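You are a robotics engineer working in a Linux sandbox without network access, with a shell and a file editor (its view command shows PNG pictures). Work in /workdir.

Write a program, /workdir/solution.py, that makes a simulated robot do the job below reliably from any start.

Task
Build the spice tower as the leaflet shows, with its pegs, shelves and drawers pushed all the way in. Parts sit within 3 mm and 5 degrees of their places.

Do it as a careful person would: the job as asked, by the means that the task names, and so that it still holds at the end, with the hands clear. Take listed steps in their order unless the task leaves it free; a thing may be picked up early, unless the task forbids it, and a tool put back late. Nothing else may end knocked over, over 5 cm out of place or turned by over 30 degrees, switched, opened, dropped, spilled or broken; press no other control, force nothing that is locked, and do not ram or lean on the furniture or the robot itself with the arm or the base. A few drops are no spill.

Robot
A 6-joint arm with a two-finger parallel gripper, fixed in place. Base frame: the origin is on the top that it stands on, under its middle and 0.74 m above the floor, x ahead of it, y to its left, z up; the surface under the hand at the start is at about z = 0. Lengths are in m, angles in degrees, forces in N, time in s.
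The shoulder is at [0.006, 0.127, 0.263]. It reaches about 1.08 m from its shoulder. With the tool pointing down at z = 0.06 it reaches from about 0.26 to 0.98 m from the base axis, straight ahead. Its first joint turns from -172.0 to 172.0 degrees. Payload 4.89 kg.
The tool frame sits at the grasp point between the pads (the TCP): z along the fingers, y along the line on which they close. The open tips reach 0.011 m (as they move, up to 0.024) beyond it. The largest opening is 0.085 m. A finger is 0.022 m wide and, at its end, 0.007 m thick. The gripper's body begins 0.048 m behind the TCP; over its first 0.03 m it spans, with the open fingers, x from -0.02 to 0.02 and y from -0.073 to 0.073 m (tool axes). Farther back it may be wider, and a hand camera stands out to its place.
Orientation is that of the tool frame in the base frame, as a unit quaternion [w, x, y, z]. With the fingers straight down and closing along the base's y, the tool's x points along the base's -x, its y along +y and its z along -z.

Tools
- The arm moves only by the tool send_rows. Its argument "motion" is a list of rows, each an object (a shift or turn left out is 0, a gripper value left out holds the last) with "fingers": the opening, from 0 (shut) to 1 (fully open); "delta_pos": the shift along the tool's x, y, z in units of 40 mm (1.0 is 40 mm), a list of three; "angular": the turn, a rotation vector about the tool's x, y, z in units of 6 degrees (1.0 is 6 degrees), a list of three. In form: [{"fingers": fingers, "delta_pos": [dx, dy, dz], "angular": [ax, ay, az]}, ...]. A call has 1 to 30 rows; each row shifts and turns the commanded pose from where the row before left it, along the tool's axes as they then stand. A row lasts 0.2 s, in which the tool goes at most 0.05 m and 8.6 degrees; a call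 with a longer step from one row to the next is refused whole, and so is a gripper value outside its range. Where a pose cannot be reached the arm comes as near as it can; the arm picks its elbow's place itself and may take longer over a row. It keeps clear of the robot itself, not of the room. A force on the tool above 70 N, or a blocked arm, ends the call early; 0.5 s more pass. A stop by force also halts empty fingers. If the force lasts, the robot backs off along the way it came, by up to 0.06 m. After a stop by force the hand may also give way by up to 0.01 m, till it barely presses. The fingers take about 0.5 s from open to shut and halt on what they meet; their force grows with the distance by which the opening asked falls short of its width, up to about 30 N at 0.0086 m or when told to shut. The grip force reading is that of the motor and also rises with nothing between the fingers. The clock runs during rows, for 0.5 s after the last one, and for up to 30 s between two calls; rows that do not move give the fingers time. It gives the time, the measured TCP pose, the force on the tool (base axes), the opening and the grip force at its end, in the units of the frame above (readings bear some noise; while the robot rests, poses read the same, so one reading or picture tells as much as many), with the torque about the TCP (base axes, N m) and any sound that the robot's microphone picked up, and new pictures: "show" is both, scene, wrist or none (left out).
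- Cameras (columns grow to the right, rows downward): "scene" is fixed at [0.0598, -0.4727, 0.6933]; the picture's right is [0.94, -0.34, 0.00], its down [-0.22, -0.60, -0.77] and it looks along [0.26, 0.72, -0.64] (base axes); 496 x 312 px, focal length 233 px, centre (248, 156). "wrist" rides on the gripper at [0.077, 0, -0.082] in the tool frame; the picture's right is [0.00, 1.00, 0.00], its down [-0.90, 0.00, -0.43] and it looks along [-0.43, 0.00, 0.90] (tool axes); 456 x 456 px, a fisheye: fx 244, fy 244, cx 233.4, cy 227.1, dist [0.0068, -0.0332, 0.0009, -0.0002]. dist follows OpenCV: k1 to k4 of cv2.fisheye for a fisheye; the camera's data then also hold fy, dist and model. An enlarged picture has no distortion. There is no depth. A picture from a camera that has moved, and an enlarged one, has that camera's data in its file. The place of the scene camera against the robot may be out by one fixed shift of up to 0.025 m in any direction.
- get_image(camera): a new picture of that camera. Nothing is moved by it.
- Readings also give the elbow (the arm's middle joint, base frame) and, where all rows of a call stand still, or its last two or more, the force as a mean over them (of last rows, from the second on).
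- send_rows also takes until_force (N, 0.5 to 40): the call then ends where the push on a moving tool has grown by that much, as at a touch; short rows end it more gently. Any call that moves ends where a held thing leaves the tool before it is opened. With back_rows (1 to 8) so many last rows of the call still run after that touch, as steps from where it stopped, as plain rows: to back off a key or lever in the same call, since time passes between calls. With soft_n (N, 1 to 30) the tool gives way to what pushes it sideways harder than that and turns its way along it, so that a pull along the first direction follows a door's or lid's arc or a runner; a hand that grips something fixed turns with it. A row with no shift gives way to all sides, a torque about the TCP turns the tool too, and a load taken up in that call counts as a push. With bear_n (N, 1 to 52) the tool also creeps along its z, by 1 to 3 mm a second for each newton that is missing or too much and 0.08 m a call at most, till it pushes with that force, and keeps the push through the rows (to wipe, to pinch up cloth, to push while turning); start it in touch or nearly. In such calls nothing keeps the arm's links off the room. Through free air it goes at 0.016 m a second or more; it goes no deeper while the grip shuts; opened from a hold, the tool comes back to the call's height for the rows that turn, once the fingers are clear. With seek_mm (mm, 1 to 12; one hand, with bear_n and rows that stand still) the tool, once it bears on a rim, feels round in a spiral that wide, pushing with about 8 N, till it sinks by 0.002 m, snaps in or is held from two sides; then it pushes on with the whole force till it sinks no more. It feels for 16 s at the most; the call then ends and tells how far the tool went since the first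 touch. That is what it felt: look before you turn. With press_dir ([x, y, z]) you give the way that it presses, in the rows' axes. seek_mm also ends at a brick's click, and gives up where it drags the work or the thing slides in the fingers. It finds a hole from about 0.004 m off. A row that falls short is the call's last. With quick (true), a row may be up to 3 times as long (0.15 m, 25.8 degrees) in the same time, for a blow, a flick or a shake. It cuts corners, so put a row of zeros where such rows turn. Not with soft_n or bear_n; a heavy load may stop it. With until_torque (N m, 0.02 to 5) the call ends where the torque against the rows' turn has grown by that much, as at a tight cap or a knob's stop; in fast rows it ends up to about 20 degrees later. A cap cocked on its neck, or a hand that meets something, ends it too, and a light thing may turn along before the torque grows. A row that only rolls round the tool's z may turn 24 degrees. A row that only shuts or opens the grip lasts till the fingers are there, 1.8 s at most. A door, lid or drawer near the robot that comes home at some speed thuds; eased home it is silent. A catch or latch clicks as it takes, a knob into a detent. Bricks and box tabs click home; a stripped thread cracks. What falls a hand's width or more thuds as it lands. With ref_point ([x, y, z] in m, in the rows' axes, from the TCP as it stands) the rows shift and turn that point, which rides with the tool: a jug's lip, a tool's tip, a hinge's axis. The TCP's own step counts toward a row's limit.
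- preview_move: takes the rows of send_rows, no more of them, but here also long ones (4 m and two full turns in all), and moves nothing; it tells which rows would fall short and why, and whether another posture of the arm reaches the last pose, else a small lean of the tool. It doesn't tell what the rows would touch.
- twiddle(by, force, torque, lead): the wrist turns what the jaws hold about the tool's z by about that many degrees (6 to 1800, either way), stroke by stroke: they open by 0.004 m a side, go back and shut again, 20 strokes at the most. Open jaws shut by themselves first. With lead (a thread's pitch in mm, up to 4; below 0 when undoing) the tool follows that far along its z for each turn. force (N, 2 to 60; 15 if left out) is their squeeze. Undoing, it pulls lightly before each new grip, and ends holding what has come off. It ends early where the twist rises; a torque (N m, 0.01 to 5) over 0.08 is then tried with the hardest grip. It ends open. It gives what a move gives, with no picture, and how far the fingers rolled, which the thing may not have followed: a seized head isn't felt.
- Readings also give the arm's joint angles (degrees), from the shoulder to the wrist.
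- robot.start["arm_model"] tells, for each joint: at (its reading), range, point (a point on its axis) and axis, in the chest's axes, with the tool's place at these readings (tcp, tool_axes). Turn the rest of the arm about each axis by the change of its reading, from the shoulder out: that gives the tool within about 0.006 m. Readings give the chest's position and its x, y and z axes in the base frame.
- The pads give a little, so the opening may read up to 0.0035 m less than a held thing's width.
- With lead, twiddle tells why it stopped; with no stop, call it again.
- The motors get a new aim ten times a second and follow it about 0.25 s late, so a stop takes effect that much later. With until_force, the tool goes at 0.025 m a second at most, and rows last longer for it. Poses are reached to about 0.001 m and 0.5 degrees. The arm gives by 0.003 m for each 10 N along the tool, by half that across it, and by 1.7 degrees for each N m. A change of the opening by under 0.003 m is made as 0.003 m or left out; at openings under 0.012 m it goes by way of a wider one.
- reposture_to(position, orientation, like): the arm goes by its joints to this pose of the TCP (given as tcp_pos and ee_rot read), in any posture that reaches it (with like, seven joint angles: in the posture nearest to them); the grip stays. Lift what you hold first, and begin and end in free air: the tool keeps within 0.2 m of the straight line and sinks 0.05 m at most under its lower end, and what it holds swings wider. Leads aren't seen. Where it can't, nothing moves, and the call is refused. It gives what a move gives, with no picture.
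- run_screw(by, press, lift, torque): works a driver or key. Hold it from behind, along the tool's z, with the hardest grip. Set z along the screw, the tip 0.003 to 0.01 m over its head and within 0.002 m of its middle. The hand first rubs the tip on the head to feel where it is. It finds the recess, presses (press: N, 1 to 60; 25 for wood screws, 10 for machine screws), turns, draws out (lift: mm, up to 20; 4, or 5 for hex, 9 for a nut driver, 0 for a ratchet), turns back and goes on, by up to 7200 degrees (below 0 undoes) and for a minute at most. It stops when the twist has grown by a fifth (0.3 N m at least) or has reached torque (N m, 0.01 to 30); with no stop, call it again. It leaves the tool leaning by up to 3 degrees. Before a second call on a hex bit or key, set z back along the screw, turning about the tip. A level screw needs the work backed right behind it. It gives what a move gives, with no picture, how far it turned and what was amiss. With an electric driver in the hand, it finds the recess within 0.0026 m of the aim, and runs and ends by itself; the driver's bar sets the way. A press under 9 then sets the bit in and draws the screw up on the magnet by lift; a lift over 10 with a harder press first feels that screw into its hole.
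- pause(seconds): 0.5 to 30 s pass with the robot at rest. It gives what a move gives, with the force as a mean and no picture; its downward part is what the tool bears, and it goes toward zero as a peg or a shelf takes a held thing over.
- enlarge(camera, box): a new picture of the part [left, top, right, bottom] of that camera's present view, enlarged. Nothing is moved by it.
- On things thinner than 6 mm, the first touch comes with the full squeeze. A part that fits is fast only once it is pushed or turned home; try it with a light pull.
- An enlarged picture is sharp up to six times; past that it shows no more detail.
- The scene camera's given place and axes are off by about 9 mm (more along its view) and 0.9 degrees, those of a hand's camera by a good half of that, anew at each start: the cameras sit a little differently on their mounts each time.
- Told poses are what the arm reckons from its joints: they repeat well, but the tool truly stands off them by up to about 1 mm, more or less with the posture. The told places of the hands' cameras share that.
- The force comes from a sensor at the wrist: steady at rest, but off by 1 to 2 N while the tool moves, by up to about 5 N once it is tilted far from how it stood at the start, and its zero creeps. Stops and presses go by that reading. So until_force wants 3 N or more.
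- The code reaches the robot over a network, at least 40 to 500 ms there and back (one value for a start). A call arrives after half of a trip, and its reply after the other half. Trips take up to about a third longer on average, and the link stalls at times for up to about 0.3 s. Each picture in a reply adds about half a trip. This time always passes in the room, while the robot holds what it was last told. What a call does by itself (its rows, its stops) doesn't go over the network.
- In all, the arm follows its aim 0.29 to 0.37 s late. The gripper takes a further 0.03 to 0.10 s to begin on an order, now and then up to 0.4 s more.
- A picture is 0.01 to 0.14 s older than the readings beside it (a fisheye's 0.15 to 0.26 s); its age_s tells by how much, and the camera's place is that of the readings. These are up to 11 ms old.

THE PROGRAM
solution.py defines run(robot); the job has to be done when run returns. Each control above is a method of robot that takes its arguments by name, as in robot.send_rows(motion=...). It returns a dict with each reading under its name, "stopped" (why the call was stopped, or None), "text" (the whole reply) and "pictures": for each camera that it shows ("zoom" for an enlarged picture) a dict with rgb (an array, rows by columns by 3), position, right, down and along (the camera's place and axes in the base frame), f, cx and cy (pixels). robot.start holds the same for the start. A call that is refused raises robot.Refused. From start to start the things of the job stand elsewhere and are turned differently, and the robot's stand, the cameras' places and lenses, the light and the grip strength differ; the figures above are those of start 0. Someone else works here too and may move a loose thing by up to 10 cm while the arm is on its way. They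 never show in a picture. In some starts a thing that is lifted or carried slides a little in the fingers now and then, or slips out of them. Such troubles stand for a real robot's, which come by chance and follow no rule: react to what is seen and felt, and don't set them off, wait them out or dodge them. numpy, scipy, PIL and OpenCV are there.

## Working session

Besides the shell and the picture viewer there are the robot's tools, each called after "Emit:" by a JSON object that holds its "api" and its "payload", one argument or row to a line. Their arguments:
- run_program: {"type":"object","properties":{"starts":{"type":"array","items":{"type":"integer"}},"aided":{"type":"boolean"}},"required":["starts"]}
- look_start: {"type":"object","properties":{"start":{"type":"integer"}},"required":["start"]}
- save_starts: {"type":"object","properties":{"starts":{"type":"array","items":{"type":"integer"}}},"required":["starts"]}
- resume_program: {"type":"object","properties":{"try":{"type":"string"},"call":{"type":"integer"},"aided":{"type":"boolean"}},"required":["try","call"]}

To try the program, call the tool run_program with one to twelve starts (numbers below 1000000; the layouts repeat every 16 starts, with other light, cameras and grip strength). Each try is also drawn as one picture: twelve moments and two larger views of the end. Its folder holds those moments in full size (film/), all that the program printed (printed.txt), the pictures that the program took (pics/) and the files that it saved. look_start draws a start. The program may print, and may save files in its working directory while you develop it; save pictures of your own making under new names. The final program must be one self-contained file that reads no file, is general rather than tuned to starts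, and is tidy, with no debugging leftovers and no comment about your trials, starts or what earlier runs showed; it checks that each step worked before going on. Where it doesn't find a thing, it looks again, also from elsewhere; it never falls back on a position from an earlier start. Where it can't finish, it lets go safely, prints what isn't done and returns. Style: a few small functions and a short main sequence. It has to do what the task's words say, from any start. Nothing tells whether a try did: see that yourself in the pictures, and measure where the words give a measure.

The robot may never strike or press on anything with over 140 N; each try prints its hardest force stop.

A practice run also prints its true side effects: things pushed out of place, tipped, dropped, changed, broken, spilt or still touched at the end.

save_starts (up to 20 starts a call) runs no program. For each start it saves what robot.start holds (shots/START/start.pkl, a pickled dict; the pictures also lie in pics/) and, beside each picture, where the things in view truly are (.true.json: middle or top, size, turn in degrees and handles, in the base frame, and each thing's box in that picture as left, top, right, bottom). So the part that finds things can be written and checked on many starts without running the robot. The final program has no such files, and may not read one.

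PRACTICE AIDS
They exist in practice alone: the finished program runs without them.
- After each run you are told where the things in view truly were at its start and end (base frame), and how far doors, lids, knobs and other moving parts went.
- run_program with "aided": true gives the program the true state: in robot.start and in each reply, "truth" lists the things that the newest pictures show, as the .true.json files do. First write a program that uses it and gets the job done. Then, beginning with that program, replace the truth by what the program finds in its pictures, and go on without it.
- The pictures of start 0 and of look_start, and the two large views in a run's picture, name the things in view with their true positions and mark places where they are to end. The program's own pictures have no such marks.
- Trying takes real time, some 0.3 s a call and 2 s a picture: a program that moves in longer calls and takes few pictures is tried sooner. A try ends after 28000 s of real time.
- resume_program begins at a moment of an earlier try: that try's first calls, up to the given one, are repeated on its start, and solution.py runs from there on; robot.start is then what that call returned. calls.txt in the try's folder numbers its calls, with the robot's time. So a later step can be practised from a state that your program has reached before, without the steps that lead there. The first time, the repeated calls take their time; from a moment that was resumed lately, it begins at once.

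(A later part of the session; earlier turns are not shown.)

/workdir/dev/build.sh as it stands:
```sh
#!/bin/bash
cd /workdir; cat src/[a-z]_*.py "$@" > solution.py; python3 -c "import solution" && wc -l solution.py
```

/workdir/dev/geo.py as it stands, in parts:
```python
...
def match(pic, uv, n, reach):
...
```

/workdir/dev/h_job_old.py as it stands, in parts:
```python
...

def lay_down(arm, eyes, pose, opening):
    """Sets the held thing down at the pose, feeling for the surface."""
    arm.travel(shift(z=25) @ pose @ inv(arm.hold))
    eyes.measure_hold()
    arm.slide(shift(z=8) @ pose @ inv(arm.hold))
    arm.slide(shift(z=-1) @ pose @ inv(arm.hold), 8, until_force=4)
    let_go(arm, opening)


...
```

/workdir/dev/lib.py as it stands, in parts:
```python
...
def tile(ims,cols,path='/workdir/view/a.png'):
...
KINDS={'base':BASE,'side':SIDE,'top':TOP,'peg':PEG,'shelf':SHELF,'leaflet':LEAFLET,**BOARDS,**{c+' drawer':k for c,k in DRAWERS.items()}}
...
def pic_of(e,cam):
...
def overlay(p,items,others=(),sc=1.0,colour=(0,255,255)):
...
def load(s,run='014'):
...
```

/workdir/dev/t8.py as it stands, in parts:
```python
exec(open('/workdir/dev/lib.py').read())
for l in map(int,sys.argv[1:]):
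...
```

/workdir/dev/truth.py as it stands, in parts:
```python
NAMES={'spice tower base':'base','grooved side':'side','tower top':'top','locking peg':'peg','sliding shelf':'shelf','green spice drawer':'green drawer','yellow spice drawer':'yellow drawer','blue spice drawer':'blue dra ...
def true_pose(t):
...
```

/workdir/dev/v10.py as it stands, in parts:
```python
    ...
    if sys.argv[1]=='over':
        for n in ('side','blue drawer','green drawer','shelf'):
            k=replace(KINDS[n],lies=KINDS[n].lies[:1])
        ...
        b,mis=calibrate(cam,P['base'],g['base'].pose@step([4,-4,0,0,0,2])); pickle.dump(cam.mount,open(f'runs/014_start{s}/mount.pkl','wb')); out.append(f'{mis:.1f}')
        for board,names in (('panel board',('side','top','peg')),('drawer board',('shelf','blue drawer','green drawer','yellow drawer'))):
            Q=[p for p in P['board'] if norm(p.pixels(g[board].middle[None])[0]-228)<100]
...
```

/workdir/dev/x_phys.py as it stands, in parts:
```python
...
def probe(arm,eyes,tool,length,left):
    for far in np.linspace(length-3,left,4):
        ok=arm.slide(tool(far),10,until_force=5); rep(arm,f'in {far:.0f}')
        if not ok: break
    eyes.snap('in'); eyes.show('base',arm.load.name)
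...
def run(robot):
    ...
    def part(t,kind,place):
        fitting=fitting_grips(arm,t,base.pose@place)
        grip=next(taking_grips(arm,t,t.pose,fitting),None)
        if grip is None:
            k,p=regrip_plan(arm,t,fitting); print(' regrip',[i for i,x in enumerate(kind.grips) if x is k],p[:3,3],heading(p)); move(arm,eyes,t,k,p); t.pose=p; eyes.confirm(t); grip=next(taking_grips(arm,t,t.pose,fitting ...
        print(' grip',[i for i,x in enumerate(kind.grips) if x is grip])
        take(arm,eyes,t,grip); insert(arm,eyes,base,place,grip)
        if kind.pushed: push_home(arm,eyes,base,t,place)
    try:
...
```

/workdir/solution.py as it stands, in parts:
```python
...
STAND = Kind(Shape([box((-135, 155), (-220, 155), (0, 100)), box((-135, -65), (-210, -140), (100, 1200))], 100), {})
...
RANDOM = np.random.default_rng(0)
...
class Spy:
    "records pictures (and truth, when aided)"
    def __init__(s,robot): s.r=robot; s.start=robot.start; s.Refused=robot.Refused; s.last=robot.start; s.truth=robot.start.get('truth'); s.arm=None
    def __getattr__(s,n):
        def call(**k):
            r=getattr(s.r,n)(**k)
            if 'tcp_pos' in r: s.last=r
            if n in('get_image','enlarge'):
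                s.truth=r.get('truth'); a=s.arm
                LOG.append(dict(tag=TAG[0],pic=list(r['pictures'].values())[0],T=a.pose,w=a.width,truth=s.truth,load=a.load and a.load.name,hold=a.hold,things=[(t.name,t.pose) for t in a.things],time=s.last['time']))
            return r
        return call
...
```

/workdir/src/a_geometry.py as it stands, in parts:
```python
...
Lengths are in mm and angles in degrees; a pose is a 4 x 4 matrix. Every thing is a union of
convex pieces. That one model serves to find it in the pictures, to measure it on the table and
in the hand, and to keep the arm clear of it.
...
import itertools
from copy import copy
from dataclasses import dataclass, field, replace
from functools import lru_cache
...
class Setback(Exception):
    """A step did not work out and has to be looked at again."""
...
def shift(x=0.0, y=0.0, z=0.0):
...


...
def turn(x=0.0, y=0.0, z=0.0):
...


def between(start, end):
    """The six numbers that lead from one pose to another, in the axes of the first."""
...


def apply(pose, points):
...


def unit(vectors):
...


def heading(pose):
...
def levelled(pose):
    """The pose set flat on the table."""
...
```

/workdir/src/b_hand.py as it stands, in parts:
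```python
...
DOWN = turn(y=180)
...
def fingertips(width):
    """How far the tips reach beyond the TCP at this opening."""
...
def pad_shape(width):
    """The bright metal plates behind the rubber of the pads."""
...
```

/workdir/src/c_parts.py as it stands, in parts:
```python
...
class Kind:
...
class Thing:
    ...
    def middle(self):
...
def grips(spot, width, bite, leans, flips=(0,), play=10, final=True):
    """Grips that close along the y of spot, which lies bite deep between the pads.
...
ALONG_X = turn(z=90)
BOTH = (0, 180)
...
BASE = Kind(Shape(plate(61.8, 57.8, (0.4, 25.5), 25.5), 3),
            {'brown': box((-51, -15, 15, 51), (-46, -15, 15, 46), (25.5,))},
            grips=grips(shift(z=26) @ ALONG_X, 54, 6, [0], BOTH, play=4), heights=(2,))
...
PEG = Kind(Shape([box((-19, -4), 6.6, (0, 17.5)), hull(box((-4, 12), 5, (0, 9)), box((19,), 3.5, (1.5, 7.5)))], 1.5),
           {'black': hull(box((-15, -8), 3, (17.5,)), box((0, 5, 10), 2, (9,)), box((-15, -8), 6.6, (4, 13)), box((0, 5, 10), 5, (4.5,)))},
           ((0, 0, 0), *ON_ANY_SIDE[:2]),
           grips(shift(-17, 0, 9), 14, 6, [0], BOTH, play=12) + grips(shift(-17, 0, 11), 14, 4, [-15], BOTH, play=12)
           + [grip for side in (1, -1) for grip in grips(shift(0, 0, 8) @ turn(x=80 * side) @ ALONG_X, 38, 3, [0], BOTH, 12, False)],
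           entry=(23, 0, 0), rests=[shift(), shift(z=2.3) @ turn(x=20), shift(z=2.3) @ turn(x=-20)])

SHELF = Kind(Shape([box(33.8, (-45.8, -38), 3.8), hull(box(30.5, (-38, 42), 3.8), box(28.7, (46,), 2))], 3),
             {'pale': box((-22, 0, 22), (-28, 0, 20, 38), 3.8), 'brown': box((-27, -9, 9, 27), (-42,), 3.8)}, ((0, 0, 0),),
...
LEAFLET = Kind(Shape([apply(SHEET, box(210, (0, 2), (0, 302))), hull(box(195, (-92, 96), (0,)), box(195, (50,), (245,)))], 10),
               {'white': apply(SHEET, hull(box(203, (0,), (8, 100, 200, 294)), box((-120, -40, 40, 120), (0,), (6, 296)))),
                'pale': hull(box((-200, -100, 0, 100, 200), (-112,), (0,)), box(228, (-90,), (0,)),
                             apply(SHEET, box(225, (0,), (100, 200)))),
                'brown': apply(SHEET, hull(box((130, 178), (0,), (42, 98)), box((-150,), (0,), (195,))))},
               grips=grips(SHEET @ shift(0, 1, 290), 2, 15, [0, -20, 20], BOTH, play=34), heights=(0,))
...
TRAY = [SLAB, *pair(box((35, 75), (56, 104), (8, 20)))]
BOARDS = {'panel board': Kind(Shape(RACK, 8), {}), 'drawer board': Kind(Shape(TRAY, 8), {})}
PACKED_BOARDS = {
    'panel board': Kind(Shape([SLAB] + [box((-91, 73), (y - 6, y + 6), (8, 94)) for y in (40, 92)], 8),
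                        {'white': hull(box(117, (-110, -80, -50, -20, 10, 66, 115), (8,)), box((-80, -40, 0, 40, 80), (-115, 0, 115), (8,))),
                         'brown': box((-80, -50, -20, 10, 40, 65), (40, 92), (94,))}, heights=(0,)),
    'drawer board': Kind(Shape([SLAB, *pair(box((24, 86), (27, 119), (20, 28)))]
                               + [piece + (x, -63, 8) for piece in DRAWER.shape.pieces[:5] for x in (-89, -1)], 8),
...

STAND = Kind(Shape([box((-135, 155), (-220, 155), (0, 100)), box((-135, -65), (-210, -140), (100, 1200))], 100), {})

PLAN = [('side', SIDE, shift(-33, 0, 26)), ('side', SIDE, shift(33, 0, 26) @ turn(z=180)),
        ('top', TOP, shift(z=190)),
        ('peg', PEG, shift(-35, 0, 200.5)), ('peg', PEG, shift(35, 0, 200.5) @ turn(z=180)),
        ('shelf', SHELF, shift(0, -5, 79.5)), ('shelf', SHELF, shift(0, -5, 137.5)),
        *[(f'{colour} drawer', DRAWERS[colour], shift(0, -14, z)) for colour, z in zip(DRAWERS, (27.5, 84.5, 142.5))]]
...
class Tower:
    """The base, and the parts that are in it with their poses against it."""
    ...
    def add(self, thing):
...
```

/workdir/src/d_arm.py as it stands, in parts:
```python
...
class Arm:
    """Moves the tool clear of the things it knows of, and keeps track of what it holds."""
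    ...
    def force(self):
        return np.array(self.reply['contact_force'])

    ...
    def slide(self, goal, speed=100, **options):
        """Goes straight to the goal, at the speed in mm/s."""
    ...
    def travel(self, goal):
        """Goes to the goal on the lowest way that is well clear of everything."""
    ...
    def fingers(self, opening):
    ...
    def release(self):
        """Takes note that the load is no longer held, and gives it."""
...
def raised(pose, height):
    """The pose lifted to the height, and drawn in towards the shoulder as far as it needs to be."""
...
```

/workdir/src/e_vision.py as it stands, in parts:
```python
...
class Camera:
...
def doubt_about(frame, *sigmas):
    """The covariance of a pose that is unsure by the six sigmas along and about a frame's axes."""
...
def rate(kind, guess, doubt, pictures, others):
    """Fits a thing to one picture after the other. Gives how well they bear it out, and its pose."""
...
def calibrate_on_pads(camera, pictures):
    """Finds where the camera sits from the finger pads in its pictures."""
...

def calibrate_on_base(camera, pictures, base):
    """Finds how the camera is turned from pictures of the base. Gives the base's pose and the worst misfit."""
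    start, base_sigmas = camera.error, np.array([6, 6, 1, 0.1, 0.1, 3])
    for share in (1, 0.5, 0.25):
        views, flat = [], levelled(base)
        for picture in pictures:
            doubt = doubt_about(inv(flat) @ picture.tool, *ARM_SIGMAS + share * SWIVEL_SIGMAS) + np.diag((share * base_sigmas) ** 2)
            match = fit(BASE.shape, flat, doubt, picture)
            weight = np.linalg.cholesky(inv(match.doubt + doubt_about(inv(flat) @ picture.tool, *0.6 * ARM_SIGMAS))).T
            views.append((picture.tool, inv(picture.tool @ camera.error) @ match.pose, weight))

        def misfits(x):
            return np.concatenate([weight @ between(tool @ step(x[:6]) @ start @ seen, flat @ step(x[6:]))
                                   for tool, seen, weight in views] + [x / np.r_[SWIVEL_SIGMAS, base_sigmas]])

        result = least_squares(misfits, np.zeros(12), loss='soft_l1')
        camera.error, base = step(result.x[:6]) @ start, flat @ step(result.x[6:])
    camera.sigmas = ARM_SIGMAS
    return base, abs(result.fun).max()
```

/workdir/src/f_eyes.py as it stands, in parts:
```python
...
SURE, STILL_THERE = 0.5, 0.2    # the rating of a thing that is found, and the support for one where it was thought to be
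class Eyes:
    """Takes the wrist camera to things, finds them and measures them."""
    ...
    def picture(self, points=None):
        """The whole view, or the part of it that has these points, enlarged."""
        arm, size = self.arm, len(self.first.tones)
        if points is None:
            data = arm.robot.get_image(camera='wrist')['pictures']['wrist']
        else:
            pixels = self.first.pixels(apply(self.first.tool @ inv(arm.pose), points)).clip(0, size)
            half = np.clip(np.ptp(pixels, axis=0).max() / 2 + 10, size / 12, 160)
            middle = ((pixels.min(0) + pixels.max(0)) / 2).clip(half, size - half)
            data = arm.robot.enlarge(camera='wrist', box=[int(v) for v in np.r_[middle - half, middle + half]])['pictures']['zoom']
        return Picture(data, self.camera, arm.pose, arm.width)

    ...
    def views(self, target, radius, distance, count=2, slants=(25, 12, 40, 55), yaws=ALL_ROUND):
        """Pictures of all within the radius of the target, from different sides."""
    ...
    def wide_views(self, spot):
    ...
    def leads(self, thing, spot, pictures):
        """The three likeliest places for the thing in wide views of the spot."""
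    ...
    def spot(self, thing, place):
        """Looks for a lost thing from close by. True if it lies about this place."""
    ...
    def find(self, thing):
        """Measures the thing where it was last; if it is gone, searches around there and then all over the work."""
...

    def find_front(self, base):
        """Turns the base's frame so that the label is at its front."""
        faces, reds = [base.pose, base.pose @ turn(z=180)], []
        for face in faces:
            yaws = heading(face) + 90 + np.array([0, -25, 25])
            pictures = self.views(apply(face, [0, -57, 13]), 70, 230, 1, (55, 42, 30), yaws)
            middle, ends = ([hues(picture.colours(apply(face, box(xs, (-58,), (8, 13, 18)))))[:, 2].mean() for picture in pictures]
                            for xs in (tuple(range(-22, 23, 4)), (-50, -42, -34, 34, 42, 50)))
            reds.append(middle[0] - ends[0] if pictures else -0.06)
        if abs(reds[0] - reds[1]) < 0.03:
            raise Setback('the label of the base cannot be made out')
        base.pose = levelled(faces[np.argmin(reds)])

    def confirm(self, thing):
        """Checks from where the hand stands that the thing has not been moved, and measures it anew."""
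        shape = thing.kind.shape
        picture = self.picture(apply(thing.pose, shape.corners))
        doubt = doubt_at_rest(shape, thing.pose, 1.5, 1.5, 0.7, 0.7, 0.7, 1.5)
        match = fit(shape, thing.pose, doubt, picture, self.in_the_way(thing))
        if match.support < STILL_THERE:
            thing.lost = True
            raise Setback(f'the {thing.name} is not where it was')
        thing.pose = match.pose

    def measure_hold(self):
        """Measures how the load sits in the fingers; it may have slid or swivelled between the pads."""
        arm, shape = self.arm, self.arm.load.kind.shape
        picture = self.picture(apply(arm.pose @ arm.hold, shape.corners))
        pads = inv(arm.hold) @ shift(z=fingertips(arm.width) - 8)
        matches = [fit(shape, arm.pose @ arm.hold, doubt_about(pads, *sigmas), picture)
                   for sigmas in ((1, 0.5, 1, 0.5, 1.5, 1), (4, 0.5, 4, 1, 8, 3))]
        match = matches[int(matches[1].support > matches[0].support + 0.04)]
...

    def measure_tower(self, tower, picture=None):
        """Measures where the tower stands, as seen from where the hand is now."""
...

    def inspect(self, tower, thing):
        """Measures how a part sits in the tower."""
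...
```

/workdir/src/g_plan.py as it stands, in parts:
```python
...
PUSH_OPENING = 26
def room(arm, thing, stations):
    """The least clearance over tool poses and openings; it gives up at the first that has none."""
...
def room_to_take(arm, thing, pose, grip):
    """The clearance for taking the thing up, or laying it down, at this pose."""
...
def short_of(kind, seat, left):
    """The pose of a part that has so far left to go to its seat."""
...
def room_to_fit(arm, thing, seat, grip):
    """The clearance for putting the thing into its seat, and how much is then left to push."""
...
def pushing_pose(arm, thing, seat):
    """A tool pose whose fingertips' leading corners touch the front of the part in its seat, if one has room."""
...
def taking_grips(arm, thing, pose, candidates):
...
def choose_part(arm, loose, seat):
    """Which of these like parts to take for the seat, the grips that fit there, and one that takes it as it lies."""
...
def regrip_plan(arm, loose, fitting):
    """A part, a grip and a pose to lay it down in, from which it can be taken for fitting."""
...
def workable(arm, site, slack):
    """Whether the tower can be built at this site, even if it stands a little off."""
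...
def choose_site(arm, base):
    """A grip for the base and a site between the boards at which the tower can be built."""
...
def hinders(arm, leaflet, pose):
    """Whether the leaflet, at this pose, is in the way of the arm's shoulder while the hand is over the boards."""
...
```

```bash
cd /workdir && cat > src/h_handling.py <<'E'


# ---------------------------------------------------------------- handling

def let_go(arm, opening):
    if arm.load:
        arm.release()
    arm.fingers(opening)
    arm.slide(arm.aim @ shift(z=-60), 70)


def take(arm, eyes, thing, grip):
    """Closes the fingers on the thing and lifts it clear."""
    arm.fingers(grip.opening)
    arm.travel(thing.pose @ grip.pose @ shift(z=-60))
    eyes.confirm(thing)
    arm.slide(thing.pose @ grip.pose @ shift(z=-40))
    try:
        if ease(arm, [thing.pose @ grip.pose], speed=25) > 2:
            raise Setback(f'the fingers met something on their way to the {thing.name}')
        eyes.confirm(thing)
        arm.fingers(0)
        if abs(arm.width - grip.width) > 3.5:
            raise Setback(f'the fingers missed the {thing.name}')
    except Setback:
        let_go(arm, grip.opening)
        thing.lost = True
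        raise
    arm.load, arm.grip, arm.hold = thing, grip, inv(grip.pose)
    if not arm.slide(shift(z=25) @ arm.aim, 50) or not eyes.measure_hold():
        raise Setback(f'the {thing.name} did not come up as it should')


def lay_down(arm, eyes, pose):
    """Sets the held thing down at the pose, feeling for the surface."""
    arm.travel(shift(z=25) @ pose @ inv(arm.hold))
    eyes.measure_hold()
    arm.slide(shift(z=8) @ pose @ inv(arm.hold), 50)
    ease(arm, [shift(z=height) @ pose @ inv(arm.hold) for height in (2, 0.5, -1)], 2.5)
    let_go(arm, arm.grip.opening)


def ease(arm, poses, limit=6, speed=15):
    """Goes through the poses, feeling at each, till a force over the limit resists. Gives the way that is left."""
    calm, way = arm.force, unit(poses[-1][:3, 3] - arm.aim[:3, 3])
    for pose in poses:
        if not arm.slide(pose, speed, rest=4, until_force=6) or (calm - arm.force) @ way > limit:
            break
    return (poses[-1] - arm.pose)[:3, 3] @ way


def insert(arm, eyes, tower, place):
    """Lines the held part up with its seat by sight, and eases it in as far as the fingers have room."""
    thing, length = arm.load, norm(arm.load.kind.entry)

    def tool(far):
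        return short_of(thing.kind, tower.base.pose @ place, far) @ inv(arm.hold)

    arm.travel(tool(length + 40))
    for _ in range(3):
        for far in (length + 7, length + 3):
            if not eyes.measure_hold():
                raise Setback(f'the {thing.name} does not sit right in the fingers')
            eyes.measure_tower(tower)
            gap, left = room_to_fit(arm, thing, tower.base.pose @ place, replace(arm.grip, pose=inv(arm.hold)))
            if gap < -1:
                raise Setback(f'the hand has no room to put the {thing.name} in')
            arm.slide(tool(far), 50, rest=4)
        stations = [length - 1, length - 4, *np.linspace(length - 8, left, int(length - left) // 12 + 2)]
        if ease(arm, [tool(far) for far in stations], 4 if thing.kind.entry[2] else 1.2) < 2.5:
            let_go(arm, arm.grip.opening)
            return tower.add(thing)
        arm.slide(tool(length + 40), 30)
    raise Setback(f'the {thing.name} does not go in')


def shortfall(tower, thing, place):
    """How far the part still has to go into its place."""
    return -between(place, tower.parts[thing])[:3] @ unit(np.array(thing.kind.entry, float))


def push_home(arm, eyes, tower, thing, place):
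    """Pushes a shelf or a drawer in with the fingertips."""
    tool, short = pushing_pose(arm, thing, tower.base.pose @ place), shortfall(tower, thing, place)
    if tool is None:
        raise Setback(f'the hand has no room to push the {thing.name}')
    tool = inv(tower.base.pose) @ tool

    def at(far):
        return tower.base.pose @ shift(y=-far) @ tool

    arm.fingers(PUSH_OPENING)
    arm.travel(at(70))
    eyes.measure_tower(tower)
    arm.slide(at(short + 5), 50, rest=4)
    left = ease(arm, [at(far) for far in np.linspace(short, -1.5, int(max(short, 0)) // 8 + 2)], 1.5)
    thing.pose = short_of(thing.kind, tower.base.pose @ place, max(left - 1.5, 0))
    tower.add(thing)
    arm.slide(at(70), 70)


def pinch_home(arm, eyes, tower, peg, place):
    """Presses a peg in by shutting the fingers on its head and on the knob of the top."""
    short = np.clip(shortfall(tower, peg, place), 0, 14)
    seat = tower.base.pose @ place
    options = [replace(grip, opening=grip.opening + short) for grip in PINCHES]
    grip = max(options, key=lambda grip: room_to_take(arm, peg, seat @ shift(-short / 2), grip))
    tool = seat @ shift(-short / 2) @ grip.pose
    arm.fingers(grip.opening)
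    arm.travel(tool @ shift(z=-50))
    arm.slide(tool @ shift(z=-18), 50, rest=4)
    if ease(arm, [tool @ shift(z=-back) for back in (9, 4, 0)], 2) < 2:
        arm.fingers(0)
        peg.pose = short_of(PEG, seat, max(arm.width - grip.width, 0))
        tower.add(peg)
    let_go(arm, grip.opening)
E
cat > src/i_job.py <<'E'


# ---------------------------------------------------------------- the job

class Job:
    """The steps of the job. Each may be begun again after a setback."""

    def __init__(self, robot):
        self.arm = Arm(robot)
        self.eyes = Eyes(self.arm)
        self.tower = self.leaflet = self.leaflet_home = None
        self.fitted = {}    # the part that was put in at each step of the plan

    def persist(self, action, *arguments, tries=6):
        for attempt in range(tries):
            try:
                if self.arm.load:
                    lay_down(self.arm, self.eyes, self.arm.load.pose)
                return action(*arguments)
            except Setback as setback:
                print(f'Setback: {setback}.')
                if attempt == tries - 1:
                    raise

    def discover(self, name, kind, pictures, centre, reach):
        matches = recognise(kind, pictures, centre, reach, self.arm.things)
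        if not matches or matches[0][0] < 0.33:
            raise Setback(f'the {name} is not to be seen')
        self.arm.things.append(Thing(name, kind, matches[0][1]))
        return self.arm.things[-1]

    def survey(self):
        """Finds the base, the leaflet and the boards from high up, and with them how the camera sits."""
        arm, eyes = self.arm, self.eyes
        del arm.things[1:]
        arm.slide(shift(z=470 - arm.aim[2, 3]) @ arm.aim, 200)
        arm.fingers(40)
        pads, sweep, over = [], [], []
        for azimuth in np.array([15, -15, -45]) + RANDOM.uniform(-5, 5):
            arm.travel(turn(z=azimuth) @ shift(620, 0, 470) @ DOWN)
            sweep.append(eyes.picture())
            pads.append(eyes.picture(apply(arm.pose, pad_shape(arm.width).corners)))
        calibrate_on_pads(eyes.camera, pads)
        base = self.discover('base', BASE, sweep, (450, -100), 750)
        azimuth = max(np.degrees(np.arctan2(base.middle[1], base.middle[0])), -52)
        for roll in np.array([-105, 0, 105]) + RANDOM.uniform(-10, 10):
            arm.travel(turn(z=azimuth) @ shift(min(norm(base.middle[:2]), 680), 0, 470) @ turn(z=roll) @ DOWN)
            over.append(eyes.picture())
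        self.leaflet = self.discover('leaflet', LEAFLET, over, base.middle, 520)
        for name, kind in PACKED_BOARDS.items():
            board = self.discover(name, kind, over, base.middle, 520)
            board.pose = levelled(board.pose)
        self.tower = Tower(base)
        self.calibrate()

    def calibrate(self):
        base = self.tower.base
        pictures = self.eyes.views(base.middle, 100, 250, 4, (35, 22, 48))
        base.pose, misfit = calibrate_on_base(self.eyes.camera, pictures, base.pose)
        if len(pictures) < 2 or misfit > 4:
            raise Setback('the pictures of the base do not agree')

    def move_leaflet(self, pose):
        arm, leaflet = self.arm, self.leaflet
        grip = next(taking_grips(arm, leaflet, pose, taking_grips(arm, leaflet, leaflet.pose, LEAFLET.grips)), None)
        if grip is None:
            raise Setback('there is no way to take the leaflet')
        take(arm, self.eyes, leaflet, grip)
        lay_down(arm, self.eyes, pose)

    def clear_leaflet(self):
        """Stands the leaflet a little aside if the arm's shoulder would touch it."""
        self.eyes.find(self.leaflet)
        pose = levelled(self.leaflet.pose)
        if hinders(self.arm, self.leaflet, pose):
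            self.leaflet_home = pose if self.leaflet_home is None else self.leaflet_home
            places = (pose @ shift(way * far) for far in range(80, 240, 20) for way in (1, -1))
            self.move_leaflet(next((place for place in places if not hinders(self.arm, self.leaflet, place @ shift(y=20))), pose))
            self.calibrate()

    def return_leaflet(self):
        while self.leaflet_home is not None:
            self.eyes.find(self.leaflet)
            if norm(between(self.leaflet_home, self.leaflet.pose)) < 20:
                return
            self.move_leaflet(self.leaflet_home)

    def find_parts(self, board, names):
        """Finds the parts that came on a board."""
        arm, eyes = self.arm, self.eyes
        pictures = eyes.wide_views(board.middle)
        board.pose = levelled(rate(PACKED_BOARDS[board.name], board.pose, np.diag([25, 25, 0.3, 0.01, 0.01, 2]), pictures, [])[1])
        parts = [Thing(name, kind, board.pose, lost=True) for name, kind, _ in PLAN if name in names]
        arm.things = [thing for thing in arm.things if thing.name not in names] + parts
        for part in parts:
            if not any(eyes.spot(part, place) for place in eyes.leads(part, board.middle, pictures)):
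                eyes.find(part)
        board.kind = BOARDS[board.name]

    def set_base(self):
        """Leaves the base where the tower can be built, moving it there if need be."""
        arm, eyes, base = self.arm, self.eyes, self.tower.base
        for _ in range(3):
            eyes.find(base)
            eyes.find_front(base)
            if workable(arm, base.pose, 3):
                return
            grip, site = choose_site(arm, base)
            take(arm, eyes, base, grip)
            lay_down(arm, eyes, site)
        raise Setback('the base does not stand where the tower can be built')

    def fetch(self, name, seat):
        """Takes a part of that name in a grip with which it can be fitted, laying it anew if need be."""
        arm, eyes = self.arm, self.eyes
        loose = [thing for thing in arm.things if thing.name == name and thing not in self.tower.parts]
        for _ in range(3):
            for thing in loose:
                if thing.lost:
                    eyes.find(thing)
            thing, fitting, grip = choose_part(arm, loose, seat)
            if grip:
                take(arm, eyes, thing, grip)
                return thing
            thing, grip, pose = regrip_plan(arm, loose, fitting)
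            take(arm, eyes, thing, grip)
            lay_down(arm, eyes, pose)
            thing.lost = True
        raise Setback(f'the {name} cannot be taken the right way')

    def fit_part(self, number):
        """Does one step of the plan, and sees that the part is home."""
        arm, eyes, tower = self.arm, self.eyes, self.tower
        name, kind, place = PLAN[number]
        if tower.base.lost and not tower.parts:
            self.set_base()
        tower.base.lost = False
        if self.fitted.get(number) not in tower.parts:
            self.fitted[number] = self.fetch(name, tower.base.pose @ place)
            insert(arm, eyes, tower, place)
            if kind.pushed:
                push_home(arm, eyes, tower, self.fitted[number], place)
        thing = self.fitted[number]
        for allowed in (1.2, 1.6, 2.2):
            eyes.inspect(tower, thing)
            if shortfall(tower, thing, place) < (2.5 if kind.entry[2] else allowed):
                return
            if kind.pushed or kind is PEG:
                (push_home if kind.pushed else pinch_home)(arm, eyes, tower, thing, place)
        raise Setback(f'the {name} is not all the way in')

    def withdraw(self):
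        arm = self.arm
        if arm.load:
            let_go(arm, arm.grip.opening)
        arm.travel(raised(arm.aim, 420))


def run(robot):
    job, done = Job(robot), 0
    try:
        job.persist(job.survey)
        job.persist(job.clear_leaflet)
        for board in [thing for thing in job.arm.things if thing.name in BOARDS]:
            job.persist(job.find_parts, board, ON_BOARD[board.name])
        job.persist(job.set_base)
        for done in range(len(PLAN)):
            job.persist(job.fit_part, done)
        for done in range(3, len(PLAN)):
            job.persist(job.fit_part, done)
        print('The tower is built.')
    except Setback:
        print('Not done:', ', '.join(name for name, _, _ in PLAN[done:]))
    for action in (job.return_leaflet, job.withdraw):
        with suppress(Setback):
            job.persist(action, tries=3)
E
python3 - <<'E'
s=open('/workdir/src/a_geometry.py').read()
s=s.replace("from copy import copy\n","from contextlib import suppress\nfrom copy import copy\n"); open('/workdir/src/a_geometry.py','w').write(s)
s=open('/workdir/src/c_parts.py').read()
s=s.replace("SHELF = Kind(","PINCHES = grips(shift(13.5, 0, 14) @ ALONG_X, 65, 4.5, [0, -20, 20], BOTH, play=6)    # on a peg's head and the top's knob\n\nSHELF = Kind(")
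s=s.replace("STAND = Kind(","ON_BOARD = {'panel board': ('side', 'top', 'peg'), 'drawer board': ('shelf', 'green drawer', 'yellow drawer', 'blue drawer')}\n\nSTAND = Kind(")
open('/workdir/src/c_parts.py','w').write(s)
s=open('/workdir/src/f_eyes.py').read()
s=s.replace('''        if match.support < STILL_THERE:
            raise Setback(f'the {arm.load.name} does not sit right in the fingers')
        arm.hold = inv(arm.pose) @ match.pose
''','''        if match.support > STILL_THERE:
            arm.hold = inv(arm.pose) @ match.pose
        return match.support > STILL_THERE
''').replace('''it may have slid or swivelled between the pads."""''','''it may have slid or swivelled. False if it cannot be made out."""''')
open('/workdir/src/f_eyes.py','w').write(s)
E
cat > dev/x_log.py <<'E'


import pickle, sys, time, builtins
np.set_printoptions(precision=1,suppress=True,linewidth=200)
LOG=[]; TXT=[]; TAG=['']; SPY=[None]
NAMES={'spice tower base':'base','grooved side':'side','tower top':'top','locking peg':'peg','sliding shelf':'shelf','green spice drawer':'green drawer','yellow spice drawer':'yellow drawer','blue spice drawer':'blue drawer','spice tower leaflet':'leaflet','tower drawer board':'drawer board','tower panel board':'panel board'}
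def note(*a):
    s=SPY[0]; TXT.append(f"[{s.n} p{len(LOG)-1} t{s.last['time']:.0f}] "+' '.join(f'{x:.2f}' if isinstance(x,(float,np.floating)) else str(x) for x in a))
def print(*a): note('##',*a); builtins.print(f'[{SPY[0].n}]',*a)
class Spy:
    "records pictures (and truth, when aided)"
    def __init__(s,robot): s.r=robot; s.start=robot.start; s.Refused=robot.Refused; s.last=robot.start; s.truth=robot.start.get('truth'); s.arm=None; s.n=0
    def __getattr__(s,n):
        def call(**k):
            r=getattr(s.r,n)(**k); s.n+=1
            if 'tcp_pos' in r:
                s.last=r
                if r['stopped'] or r.get('sound'): note('   stop',(r['stopped'] or '')[:60],r.get('sound'))
                if 'until_force' in k and TAG[0]=='ease': EASE.append(r)
            if n in('get_image','enlarge'):
                s.truth=r.get('truth'); a=s.arm; pic=dict(list(r['pictures'].values())[0]); pic['rgb']=cv2.imencode('.png',pic['rgb'])[1]
                LOG.append(dict(tag=TAG[0],pic=pic,T=a.pose,aim=a.aim,w=a.width,truth=s.truth,load=a.load and a.load.name,hold=a.hold,things=[(t.name,t.pose,t.lost) for t in a.things],time=s.last['time'],error=JOB[0].eyes.camera.error))
            return r
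        return call
JOB=[None]; EASE=[]; FITS=[]; RATES=[]
def vs(name,kind,pose):
    c=[t for t in SPY[0].truth or [] if NAMES.get(t['name'])==name]
    if not c: return '(no truth)'
    m=apply(pose,kind.shape.middle); t=min(c,key=lambda t:norm(np.array(t['centre'])*1000-m))
    return f"err{m-np.array(t['centre'])*1000} tilt {np.degrees(np.arccos(np.clip(pose[2,2],-1,1))):.1f}/{t['tilt']}"
def wrap(owner,name,after,before=None):
    f=owner[name] if isinstance(owner,dict) else getattr(owner,name)
    def g(*a,**k):
        old=TAG[0]; TAG[0]=name; pre=before(*a) if before else None; n=len(FITS); r='EXC'
        try: r=f(*a,**k); return r
        finally:
            TAG[0]=old
            try: after(r,pre,FITS[n:],*a)
            except Exception as e: note('logfail',name,repr(e))
    if isinstance(owner,dict): owner[name]=g
    else: setattr(owner,name,g)
_fit=fit
def fit(*a): m=_fit(*a); FITS.append((round(float(m.support),2),round(m.seen,2))); return m
_recognise=recognise
def recognise(*a): r=_recognise(*a); RATES.append([round(float(x),2) for x,_ in r[:1]]); return r
G=globals()
wrap(Eyes,'spot',lambda r,p,F,e,t,pl:note(' spot',t.name,r,RATES[-1],pl.round(),vs(t.name,t.kind,t.pose) if r else ''))
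wrap(Eyes,'find_front',lambda r,p,F,e,t:note(' front',heading(t.pose),[u['yaw'] for u in SPY[0].truth or [] if NAMES.get(u['name'])=='base']))
wrap(Eyes,'confirm',lambda r,p,F,e,t:note(' confirm',t.name,F,between(p,t.pose),vs(t.name,t.kind,t.pose)),lambda e,t:t.pose)
wrap(Eyes,'measure_hold',lambda r,p,F,e:note(' hold',F,between(shift(),e.arm.hold@e.arm.grip.pose),vs(e.arm.load.name,e.arm.load.kind,e.arm.pose@e.arm.hold)))
wrap(Eyes,'measure_tower',lambda r,p,F,e,t,*a:note(' tower',F,between(p,t.base.pose),vs('base',BASE,t.base.pose)),lambda e,t,*a:t.base.pose)
wrap(Eyes,'inspect',lambda r,p,F,e,t,u:note(' inspect',u.name,F[2::3],u in t.parts and between(PLAN[[k for k,v in JOB[0].fitted.items() if v is u][0]][2],t.parts[u]),vs(u.name,u.kind,u.pose)))
wrap(G,'ease',lambda r,p,F,arm,poses,*a:note(' ease',r,'off',between(arm.aim,arm.pose),'F',*[(np.array(x['contact_force'])-p[1])@arm.aim[:3,:3] for x in EASE[p[0]:]]),lambda arm,*a:(len(EASE),arm.force))
for n in ('take',): wrap(G,n,lambda *a:None,lambda arm,e,t,g:note('take',t.name,t.kind.grips.index(g)))
for n in ('lay_down','insert','push_home','pinch_home'): wrap(G,n,lambda r,p,F,arm,*a:note(' done w',arm.width),lambda *a,n=n:note(n))
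wrap(Job,'discover',lambda r,p,F,j,n,k,*a:note(' discover',n,RATES[-1],r!='EXC' and vs(n,k,r.pose)))
wrap(G,'calibrate_on_base',lambda r,p,F,c,P,b:note(' calib',len(P),r[1],between(shift(),c.error),vs('base',BASE,r[0])))
wrap(Job,'fit_part',lambda *a:None,lambda j,n:note('STEP',n,PLAN[n][0],'cpu',time.process_time()))
_init=Job.__init__
def init(s,robot): _init(s,robot); JOB[0]=s; robot.arm=s.arm
Job.__init__=init
_run=run
def run(robot):
    SPY[0]=Spy(robot)
    try: _run(SPY[0])
    except Exception as e:
        import traceback; note(traceback.format_exc()); builtins.print(traceback.format_exc(limit=-2))
    note('END cpu',time.process_time()); pickle.dump(LOG,open('log.pkl','wb')); open('log.txt','w').write('\n'.join(TXT)+'\n')
E
dev/build.sh dev/x_log.py
```

```text
1471 solution.py
```

Emit:
{"api": "run_program", "payload": {
  "starts": [4,9],
  "aided": true
}}

```text
start 4: the program ran to its end; ended at 1906 s after 816 calls; force stops 0; side effects: none; picture: runs/015_start4/film.png
truly, at the start (base frame, m): spice tower base middle [0.461, -0.468, 0.013], turned 130.0 degrees; grooved side middle [0.21, -0.388, 0.051], turned 90.0 degrees; locking peg middle [0.234, -0.515, 0.017], turned 21.0 degrees; sliding shelf middle [0.658, -0.374, 0.024], turned 3.0 degrees; grooved side middle [0.21, -0.44, 0.051], turned 90.0 degrees; locking peg middle [0.328, -0.554, 0.017], turned -63.0 degrees; sliding shelf middle [0.768, -0.368, 0.024], turned 3.0 degrees; tower top middle [0.146, -0.582, 0.027], turned -87.0 degrees; green spice drawer middle [0.721, -0.507, 0.032], turned 3.0 degrees; yellow spice drawer middle [0.885, -0.484, 0.028], turned 77.0 degrees; blue spice drawer middle [0.633, -0.512, 0.032], turned 3.0 degrees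; lid middle [-0.26, -0.45, 0.27], turned -180.0 degrees; tower panel board middle [0.21, -0.48, 0.012], turned 0.0 degrees; water bottle middle [-0.26, -0.45, 0.167], turned -180.0 degrees
truly, at the end (base frame, m): spice tower base middle [0.461, -0.468, 0.013], turned 130.0 degrees; grooved side middle [0.21, -0.388, 0.051], turned 90.0 degrees; locking peg middle [0.234, -0.515, 0.017], turned 21.0 degrees; sliding shelf middle [0.658, -0.374, 0.024], turned 3.0 degrees; grooved side middle [0.21, -0.44, 0.051], turned 90.0 degrees; locking peg middle [0.328, -0.554, 0.017], turned -63.0 degrees; sliding shelf middle [0.768, -0.368, 0.024], turned 3.0 degrees; tower top middle [0.146, -0.582, 0.027], turned -87.0 degrees; green spice drawer middle [0.721, -0.507, 0.032], turned 3.0 degrees; yellow spice drawer middle [0.885, -0.484, 0.028], turned 77.0 degrees; blue spice drawer middle [0.633, -0.512, 0.032], turned 3.0 degrees
[25] Setback: the pictures of the base do not agree.
[50] Setback: the pictures of the base do not agree.
[75] Setback: the pictures of the base do not agree.
[100] Setback: the pictures of the base do not agree.
[161] Setback: the leaflet is nowhere to be seen.
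[170] Setback: the arm was stopped on its way: stopped in row 4: the held thing left the tool; the commanded pose is now the measured one.
[206] Setback: the leaflet is nowhere to be seen.
[282] Setback: the side is nowhere to be seen.
[450] Setback: the peg is nowhere to be seen.
[538] Setback: the side is nowhere to be seen.
[590] Setback: the side is nowhere to be seen.
[666] Setback: the side is nowhere to be seen.
[815] Setback: the peg is nowhere to be seen.
[815] Not done: side, side, top, peg, peg, shelf, shelf, green drawer, yellow drawer, blue drawer

start 9: the program ran to its end; ended at 1413 s after 650 calls; force stops 0; side effects: none; picture: runs/015_start9/film.png
truly, at the start (base frame, m): spice tower base middle [0.386, -0.461, 0.013], turned 81.0 degrees; grooved side middle [0.388, -0.69, 0.051], turned 180.0 degrees; locking peg middle [0.509, -0.535, 0.007], turned -54.0 degrees; sliding shelf middle [0.384, -0.26, 0.024], turned 92.0 degrees; grooved side middle [0.44, -0.69, 0.051], turned 180.0 degrees; locking peg middle [0.515, -0.626, 0.017], turned -128.0 degrees; sliding shelf middle [0.38, -0.15, 0.024], turned 92.0 degrees; tower top middle [0.54, -0.74, 0.027], turned 90.0 degrees; green spice drawer middle [0.518, -0.2, 0.032], turned 92.0 degrees; yellow spice drawer middle [0.499, -0.017, 0.024], turned -88.0 degrees; blue spice drawer middle [0.521, -0.288, 0.032], turned 92.0 degrees; tower drawer board middle [0.455, -0.203, 0.01], turned 92.0 degrees
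truly, at the end (base frame, m): spice tower base middle [0.386, -0.461, 0.013], turned 81.0 degrees; grooved side middle [0.388, -0.69, 0.051], turned 180.0 degrees; locking peg middle [0.509, -0.535, 0.007], turned -54.0 degrees; sliding shelf middle [0.384, -0.26, 0.024], turned 92.0 degrees; grooved side middle [0.44, -0.69, 0.051], turned 180.0 degrees; locking peg middle [0.515, -0.626, 0.017], turned -128.0 degrees; sliding shelf middle [0.38, -0.15, 0.024], turned 92.0 degrees; tower top middle [0.54, -0.74, 0.027], turned 90.0 degrees; green spice drawer middle [0.518, -0.2, 0.032], turned 92.0 degrees; yellow spice drawer middle [0.499, -0.017, 0.024], turned -88.0 degrees; blue spice drawer middle [0.521, -0.288, 0.032], turned 92.0 degrees; tower panel board middle [0.48, -0.69, 0.012], turned 90.0 degrees
[65] Setback: the top is nowhere to be seen.
[101] Setback: the top is nowhere to be seen.
[137] Setback: the top is nowhere to be seen.
[181] Setback: the top is nowhere to be seen.
[309] Setback: the shelf is nowhere to be seen.
[377] Setback: the shelf is nowhere to be seen.
[445] Setback: the shelf is nowhere to be seen.
[513] Setback: the shelf is nowhere to be seen.
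[581] Setback: the shelf is nowhere to be seen.
[649] Setback: the shelf is nowhere to be seen.
[649] Not done: side, side, top, peg, peg, shelf, shelf, green drawer, yellow drawer, blue drawer
```

```bash
cd /workdir; head -60 runs/015_start4/log.txt | cut -c1-170; echo; head -45 runs/015_start9/log.txt | cut -c1-170
```

```text
[11 p5 t16]  discover base [0.69] err[-3.9 -0.7  0.5] tilt 0.2/0
[17 p8 t35]  discover leaflet [0.69] (no truth)
[17 p8 t35]  discover panel board [0.46] (no truth)
[17 p8 t35]  discover drawer board [0.68] (no truth)
[25 p12 t52]  calib 4 5.19 [  1.6   1.1 -11.1  -0.6  -0.2  -0.2] err[0.2 0.9 0.2] tilt 0.0/0
[25 p12 t52] ## Setback: the pictures of the base do not agree.
[36 p18 t69]  discover base [0.65] err[-0.   2.8 -1.8] tilt 0.8/0
[42 p21 t88]  discover leaflet [0.71] (no truth)
[42 p21 t88]  discover panel board [0.44] (no truth)
[42 p21 t88]  discover drawer board [0.67] (no truth)
[50 p25 t106]  calib 4 4.82 [  1.6   2.6 -11.1  -0.2  -0.2  -0.1] err[0.4 1.  0.2] tilt 0.0/0
[50 p25 t106] ## Setback: the pictures of the base do not agree.
[61 p31 t123]  discover base [0.68] err[-2.7  1.3  1.9] tilt 0.9/0
[67 p34 t144]  discover leaflet [0.69] (no truth)
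[67 p34 t144]  discover panel board [0.46] (no truth)
[67 p34 t144]  discover drawer board [0.69] (no truth)
[75 p38 t162]  calib 4 4.35 [  2.1   0.9 -10.9  -0.7  -0.4  -0.1] err[0.1 0.9 0.2] tilt 0.0/0
[75 p38 t162] ## Setback: the pictures of the base do not agree.
[86 p44 t179]  discover base [0.69] err[ 1.7  1.9 -2.7] tilt 0.4/0
[92 p47 t199]  discover leaflet [0.71] (no truth)
[92 p47 t199]  discover panel board [0.42] (no truth)
[92 p47 t199]  discover drawer board [0.67] (no truth)
[100 p51 t218]  calib 4 4.71 [  1.9   2.1 -11.1  -0.4  -0.3  -0.2] err[0.1 1.1 0.2] tilt 0.0/0
[100 p51 t218] ## Setback: the pictures of the base do not agree.
[111 p57 t235]  discover base [0.66] err[-1.7 -0.1 -0.7] tilt 0.7/0
[117 p60 t254]  discover leaflet [0.68] (no truth)
[117 p60 t254]  discover panel board [0.46] (no truth)
[117 p60 t254]  discover drawer board [0.69] (no truth)
[125 p64 t272]  calib 4 3.93 [  2.    1.  -11.2  -0.7  -0.2  -0.3] err[0.  1.  0.2] tilt 0.0/0
[129 p66 t282]  spot leaflet False [0.23] [ 462. -172.  133.] 
[137 p70 t298]  spot leaflet False [0.41] [ 473. -169.  132.] 
[141 p72 t305]  spot leaflet False [0.38] [ 403. -178.  132.] 
[145 p74 t312]  spot leaflet False [0.31] [ 527. -160.  132.] 
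[153 p78 t328]  spot leaflet False [-0.16] [ 306. -338.  130.] 
[157 p80 t337]  spot leaflet False [] [ 610. -586.  130.] 
[161 p82 t347]  spot leaflet False [0.03] [ 264. -237.  130.] 
[161 p82 t347] ## Setback: the leaflet is nowhere to be seen.
[165 p84 t355]  spot leaflet False [0.43] [ 462. -172.  133.] 
[170 p86 t365]    stop stopped in row 4: the held thing left the tool; the commande None
[170 p86 t365]  spot leaflet EXC [0.19] [ 473. -169.  132.] err[  2.8 -67.  -14.9] tilt 0.1/12
[170 p86 t365] ## Setback: the arm was stopped on its way: stopped in row 4: the held thing left the tool; the commanded pose is now the measured one.
[174 p88 t372]  spot leaflet False [0.3] [ 462. -172.  133.] 
[182 p92 t386]  spot leaflet False [0.43] [ 475. -119.  130.] 
[186 p94 t392]  spot leaflet False [0.5] [ 411. -142.  131.] 
[190 p96 t399]  spot leaflet False [0.26] [533. -98. 131.] 
[198 p100 t415]  spot leaflet False [-0.08] [ 493. -583.  131.] 
[202 p102 t422]  spot leaflet False [-0.04] [ 681. -317.  131.] 
[206 p104 t429]  spot leaflet False [] [ 622. -637.  130.] 
[206 p104 t429] ## Setback: the leaflet is nowhere to be seen.
[210 p106 t437]  spot leaflet False [0.23] [ 462. -172.  133.] 
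[218 p110 t453]  spot leaflet True [0.52] [ 465. -115.  133.] err[ 1.5 -0.1  1.3] tilt 0.3/0
[226 p114 t472]  spot side False [0.4] [ 385. -723.   41.] 
[230 p116 t482]  spot side False [0.41] [ 179. -682.   45.] 
[234 p118 t491]  spot side True [0.51] [ 450. -717.   11.] err[ 192.8 -282.1  -45.8] tilt 93.2/90
[238 p120 t504]  spot side False [0.42] [ 113. -721.   45.] 
[242 p122 t514]  spot side False [0.45] [ 385. -723.   41.] 
[246 p124 t522]  spot side False [0.42] [ 177. -683.   47.] 
[250 p126 t531]  spot side False [] [ 211. -480.   58.] 
[258 p130 t550]  spot side False [0.4] [  52. -716.   50.] 
[262 p132 t560]  spot side False [0.47] [ 451. -686.   44.] 

[11 p5 t13]  discover base [0.77] err[-0.5  0.4 -4.7] tilt 1.1/0
[17 p8 t32]  discover leaflet [0.79] err[-1.2 -0.   4.7] tilt 0.6/0
[17 p8 t32]  discover panel board [0.6] (no truth)
[17 p8 t32]  discover drawer board [0.74] (no truth)
[25 p12 t50]  calib 4 3.45 [ 5.4 -2.7 -5.1  0.7 -0.2  0. ] err[ 1.2 -1.5  0.3] tilt 0.0/0
[29 p14 t59]  spot leaflet True [0.76] [ 174. -486.  133.] err[ 0.7 -0.4  2.8] tilt 0.3/0
[37 p18 t78]  spot side True [0.56] [ 723. -447.   17.] err[281.9 227.3 -40.3] tilt 87.5/90
[41 p20 t90]  spot side True [0.53] [ 673. -499.   48.] err[251.5 167.  -11.9] tilt 89.5/90
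[45 p22 t100]  spot top False [] [ 481. -690.   19.] 
[53 p26 t115]  spot top False [0.4] [ 725. -781.   29.] 
[57 p28 t123]  spot top False [0.49] [ 726. -694.   29.] 
[61 p30 t131]  spot top False [0.49] [ 721. -663.   29.] 
[65 p32 t141] ## Setback: the top is nowhere to be seen.
[73 p36 t160]  spot side False [0.43] [ 724. -540.    8.] 
[77 p38 t168]  spot side True [0.52] [ 680. -533.   50.] err[282.8 106.6 -41.2] tilt 89.1/90
[81 p40 t181]  spot side True [0.55] [ 725. -474.    7.] err[281.8 224.2 -40.9] tilt 93.2/90
[85 p42 t192]  spot top False [] [ 481. -691.   19.] 
[93 p46 t207]  spot top False [0.46] [ 726. -672.   27.] 
[97 p48 t214]  spot top False [0.45] [ 724. -780.   28.] 
[101 p50 t223] ## Setback: the top is nowhere to be seen.
[109 p54 t244]  spot side False [0.48] [ 724. -697.    9.] 
[113 p56 t254]  spot side True [0.55] [ 687. -484.   46.] err[245.7 231.2  -6.4] tilt 86.0/90
[117 p58 t268]  spot side False [0.45] [ 724. -698.    8.] 
[121 p60 t277]  spot side True [0.52] [ 693. -673.   47.] err[282.   18.4 -40.4] tilt 90.9/90
[125 p62 t288]  spot top False [] [ 481. -690.   19.] 
[133 p66 t304]  spot top False [0.38] [ 730. -487.   28.] 
[137 p68 t312] ## Setback: the top is nowhere to be seen.
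[145 p72 t329]  spot side False [0.41] [ 696. -907.   45.] 
[149 p74 t338]  spot side True [0.55] [ 717. -565.   50.] err[283.  109.5 -44.1] tilt 95.0/90
[153 p76 t351]  spot side False [0.41] [ 696. -907.   45.] 
[157 p78 t360]  spot side True [0.59] [ 717. -564.   50.] err[237.9 144.1  -4.3] tilt 86.5/90
[161 p80 t370]  spot top False [0.42] [ 728. -888.   29.] 
[165 p82 t377]  spot top False [0.44] [ 725. -812.   32.] 
[169 p84 t385]  spot top False [0.49] [ 722. -556.   21.] 
[173 p86 t394]  spot top False [] [ 481. -693.   19.] 
[181 p90 t408] ## Setback: the top is nowhere to be seen.
[189 p94 t424]  spot side False [0.41] [ 724. -542.    8.] 
[193 p96 t432]  spot side True [0.51] [ 679. -534.   52.] err[283.3 112.9 -42.2] tilt 88.4/90
[197 p98 t443]  spot side True [0.54] [ 725. -458.    7.] err[281.6 271.  -39.1] tilt 92.2/90
[201 p100 t451]  spot top True [0.51] [ 712. -535.   22.] err[190.7 203.7   0.2] tilt 3.8/0
[205 p102 t465]  spot peg False [0.25] [ 689. -646.    2.] 
[209 p104 t473]  spot peg False [0.45] [ 687. -618.   11.] 
[213 p106 t483]  spot peg False [] [ 481. -691.    9.] 
[221 p110 t503]  spot peg True [0.55] [ 697. -643.    7.] err[174.3   4.6  -9.8] tilt 93.1/0
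[225 p112 t517]  spot peg False [] [ 689. -645.    3.] 
```

```bash
cd /workdir && cat >> dev/lib.py <<'E'

class Run:
    def __init__(s,d):
        s.L=pickle.load(open(f'/workdir/runs/{d}/log.pkl','rb'))
    def pic(s,i,cam=None):
        e=s.L[i]
        if e['pic']['rgb'].ndim<3: e['pic']['rgb']=cv2.imdecode(e['pic']['rgb'],1)
        return pic_of(e,cam or Camera(e['error'],ARM_SIGMAS))
    def things(s,i): return [Thing(n,{**KINDS,'stand':STAND}[n],p,l) for n,p,l in s.L[i]['things']]
    def truth(s,i,name): return [t for t in s.L[i]['truth'] or [] if NAMES.get(t['name'])==name]
E
cat > dev/show.py <<'E'
"show.py run i j k... : pictures with the believed things drawn in"
exec(open('/workdir/dev/lib.py').read())
R=Run(sys.argv[1]); ims=[]
for i in map(int,sys.argv[2:]):
    p=R.pic(i); e=R.L[i]; T=R.things(min(i+1,len(R.L)-1)); n=R.L[min(i+1,len(R.L)-1)]
    it=[(t.kind.shape,t.pose) for t in T if not t.lost and t.name not in ('stand',*BOARDS) and not (t.name==e['load'])]
    if e['load']: it.append((KINDS[e['load']].shape,e['T']@(n['hold'] if n['load'] else e['hold'])))
    im=overlay(p,it); cv2.putText(im,f"{i} {e['tag']}",(4,14),0,.5,(255,0,255),1); ims.append(im)
tile(ims,min(4,len(ims)))
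E
cat > dev/w9.py <<'E'
exec(open('/workdir/dev/lib.py').read())
R=Run('015_start4'); ims=[]
for k in range(5):
    cam=Camera(shift(),SWIVEL_SIGMAS); P=[R.pic(13*k+i,cam) for i in (1,3,5)]
    for p in P:
        q=copy(p); q.hand=[]; m=fit(pad_shape(p.width),p.tool,doubt_about(p.lens,*MOUNT_SIGMAS),q); print(k,p.width,round(m.support,2),between(m.pose,p.tool),np.sqrt(np.diag(m.doubt)))
        if k==0: ims.append(overlay(q,[(pad_shape(p.width),m.pose)]))
ims+=[R.pic(i).rgb for i in (65,66,69,70,109)]
tile(ims,4)
E
python3 dev/w9.py
```

```text
0 40.0 0.2 [  4.14   1.8  -11.18  -0.07  -0.05  -0.02] [0.4  0.12 0.49 0.39 0.45 0.39]
0 40.0 0.21 [  3.85   1.35 -11.25  -0.11  -0.07  -0.  ] [0.4  0.12 0.5  0.39 0.45 0.4 ]
0 40.0 0.17 [ 1.61  1.72 -8.58 -0.05 -0.04 -0.02] [0.42 0.14 0.53 0.41 0.46 0.44]
1 40.0 0.23 [  4.08   1.3  -11.25  -0.09  -0.04  -0.01] [0.41 0.12 0.5  0.4  0.46 0.4 ]
1 40.0 0.22 [  4.12   1.16 -10.9   -0.1   -0.04  -0.  ] [0.4  0.12 0.52 0.4  0.45 0.4 ]
1 40.0 0.21 [  3.15   1.18 -11.09  -0.06  -0.08   0.01] [0.39 0.12 0.5  0.39 0.45 0.4 ]
2 40.0 0.22 [  3.67   1.19 -11.19  -0.09  -0.06  -0.01] [0.41 0.12 0.52 0.4  0.46 0.4 ]
2 40.0 0.22 [  4.04   1.   -10.91  -0.09  -0.05   0.  ] [0.4  0.12 0.52 0.4  0.45 0.4 ]
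2 40.0 0.18 [  3.63   2.34 -11.04  -0.08  -0.08   0.03] [0.43 0.14 0.54 0.4  0.45 0.4 ]
3 40.0 0.22 [  3.96   1.15 -11.23  -0.1   -0.06  -0.  ] [0.4  0.12 0.52 0.4  0.45 0.4 ]
3 40.0 0.22 [  3.84   1.12 -10.98  -0.11  -0.06   0.01] [0.4  0.12 0.52 0.4  0.45 0.4 ]
3 40.0 0.2 [  3.61   2.16 -11.16  -0.07  -0.08   0.05] [0.42 0.14 0.53 0.4  0.45 0.4 ]
4 40.0 0.23 [  4.03   1.38 -11.06  -0.08  -0.05  -0.  ] [0.41 0.12 0.52 0.4  0.46 0.4 ]
4 40.0 0.22 [  3.95   0.97 -11.17  -0.09  -0.05  -0.01] [0.4  0.12 0.51 0.39 0.45 0.4 ]
4 40.0 0.18 [  3.41   2.46 -11.23  -0.07  -0.08   0.02] [0.42 0.14 0.53 0.4  0.45 0.4 ]
```

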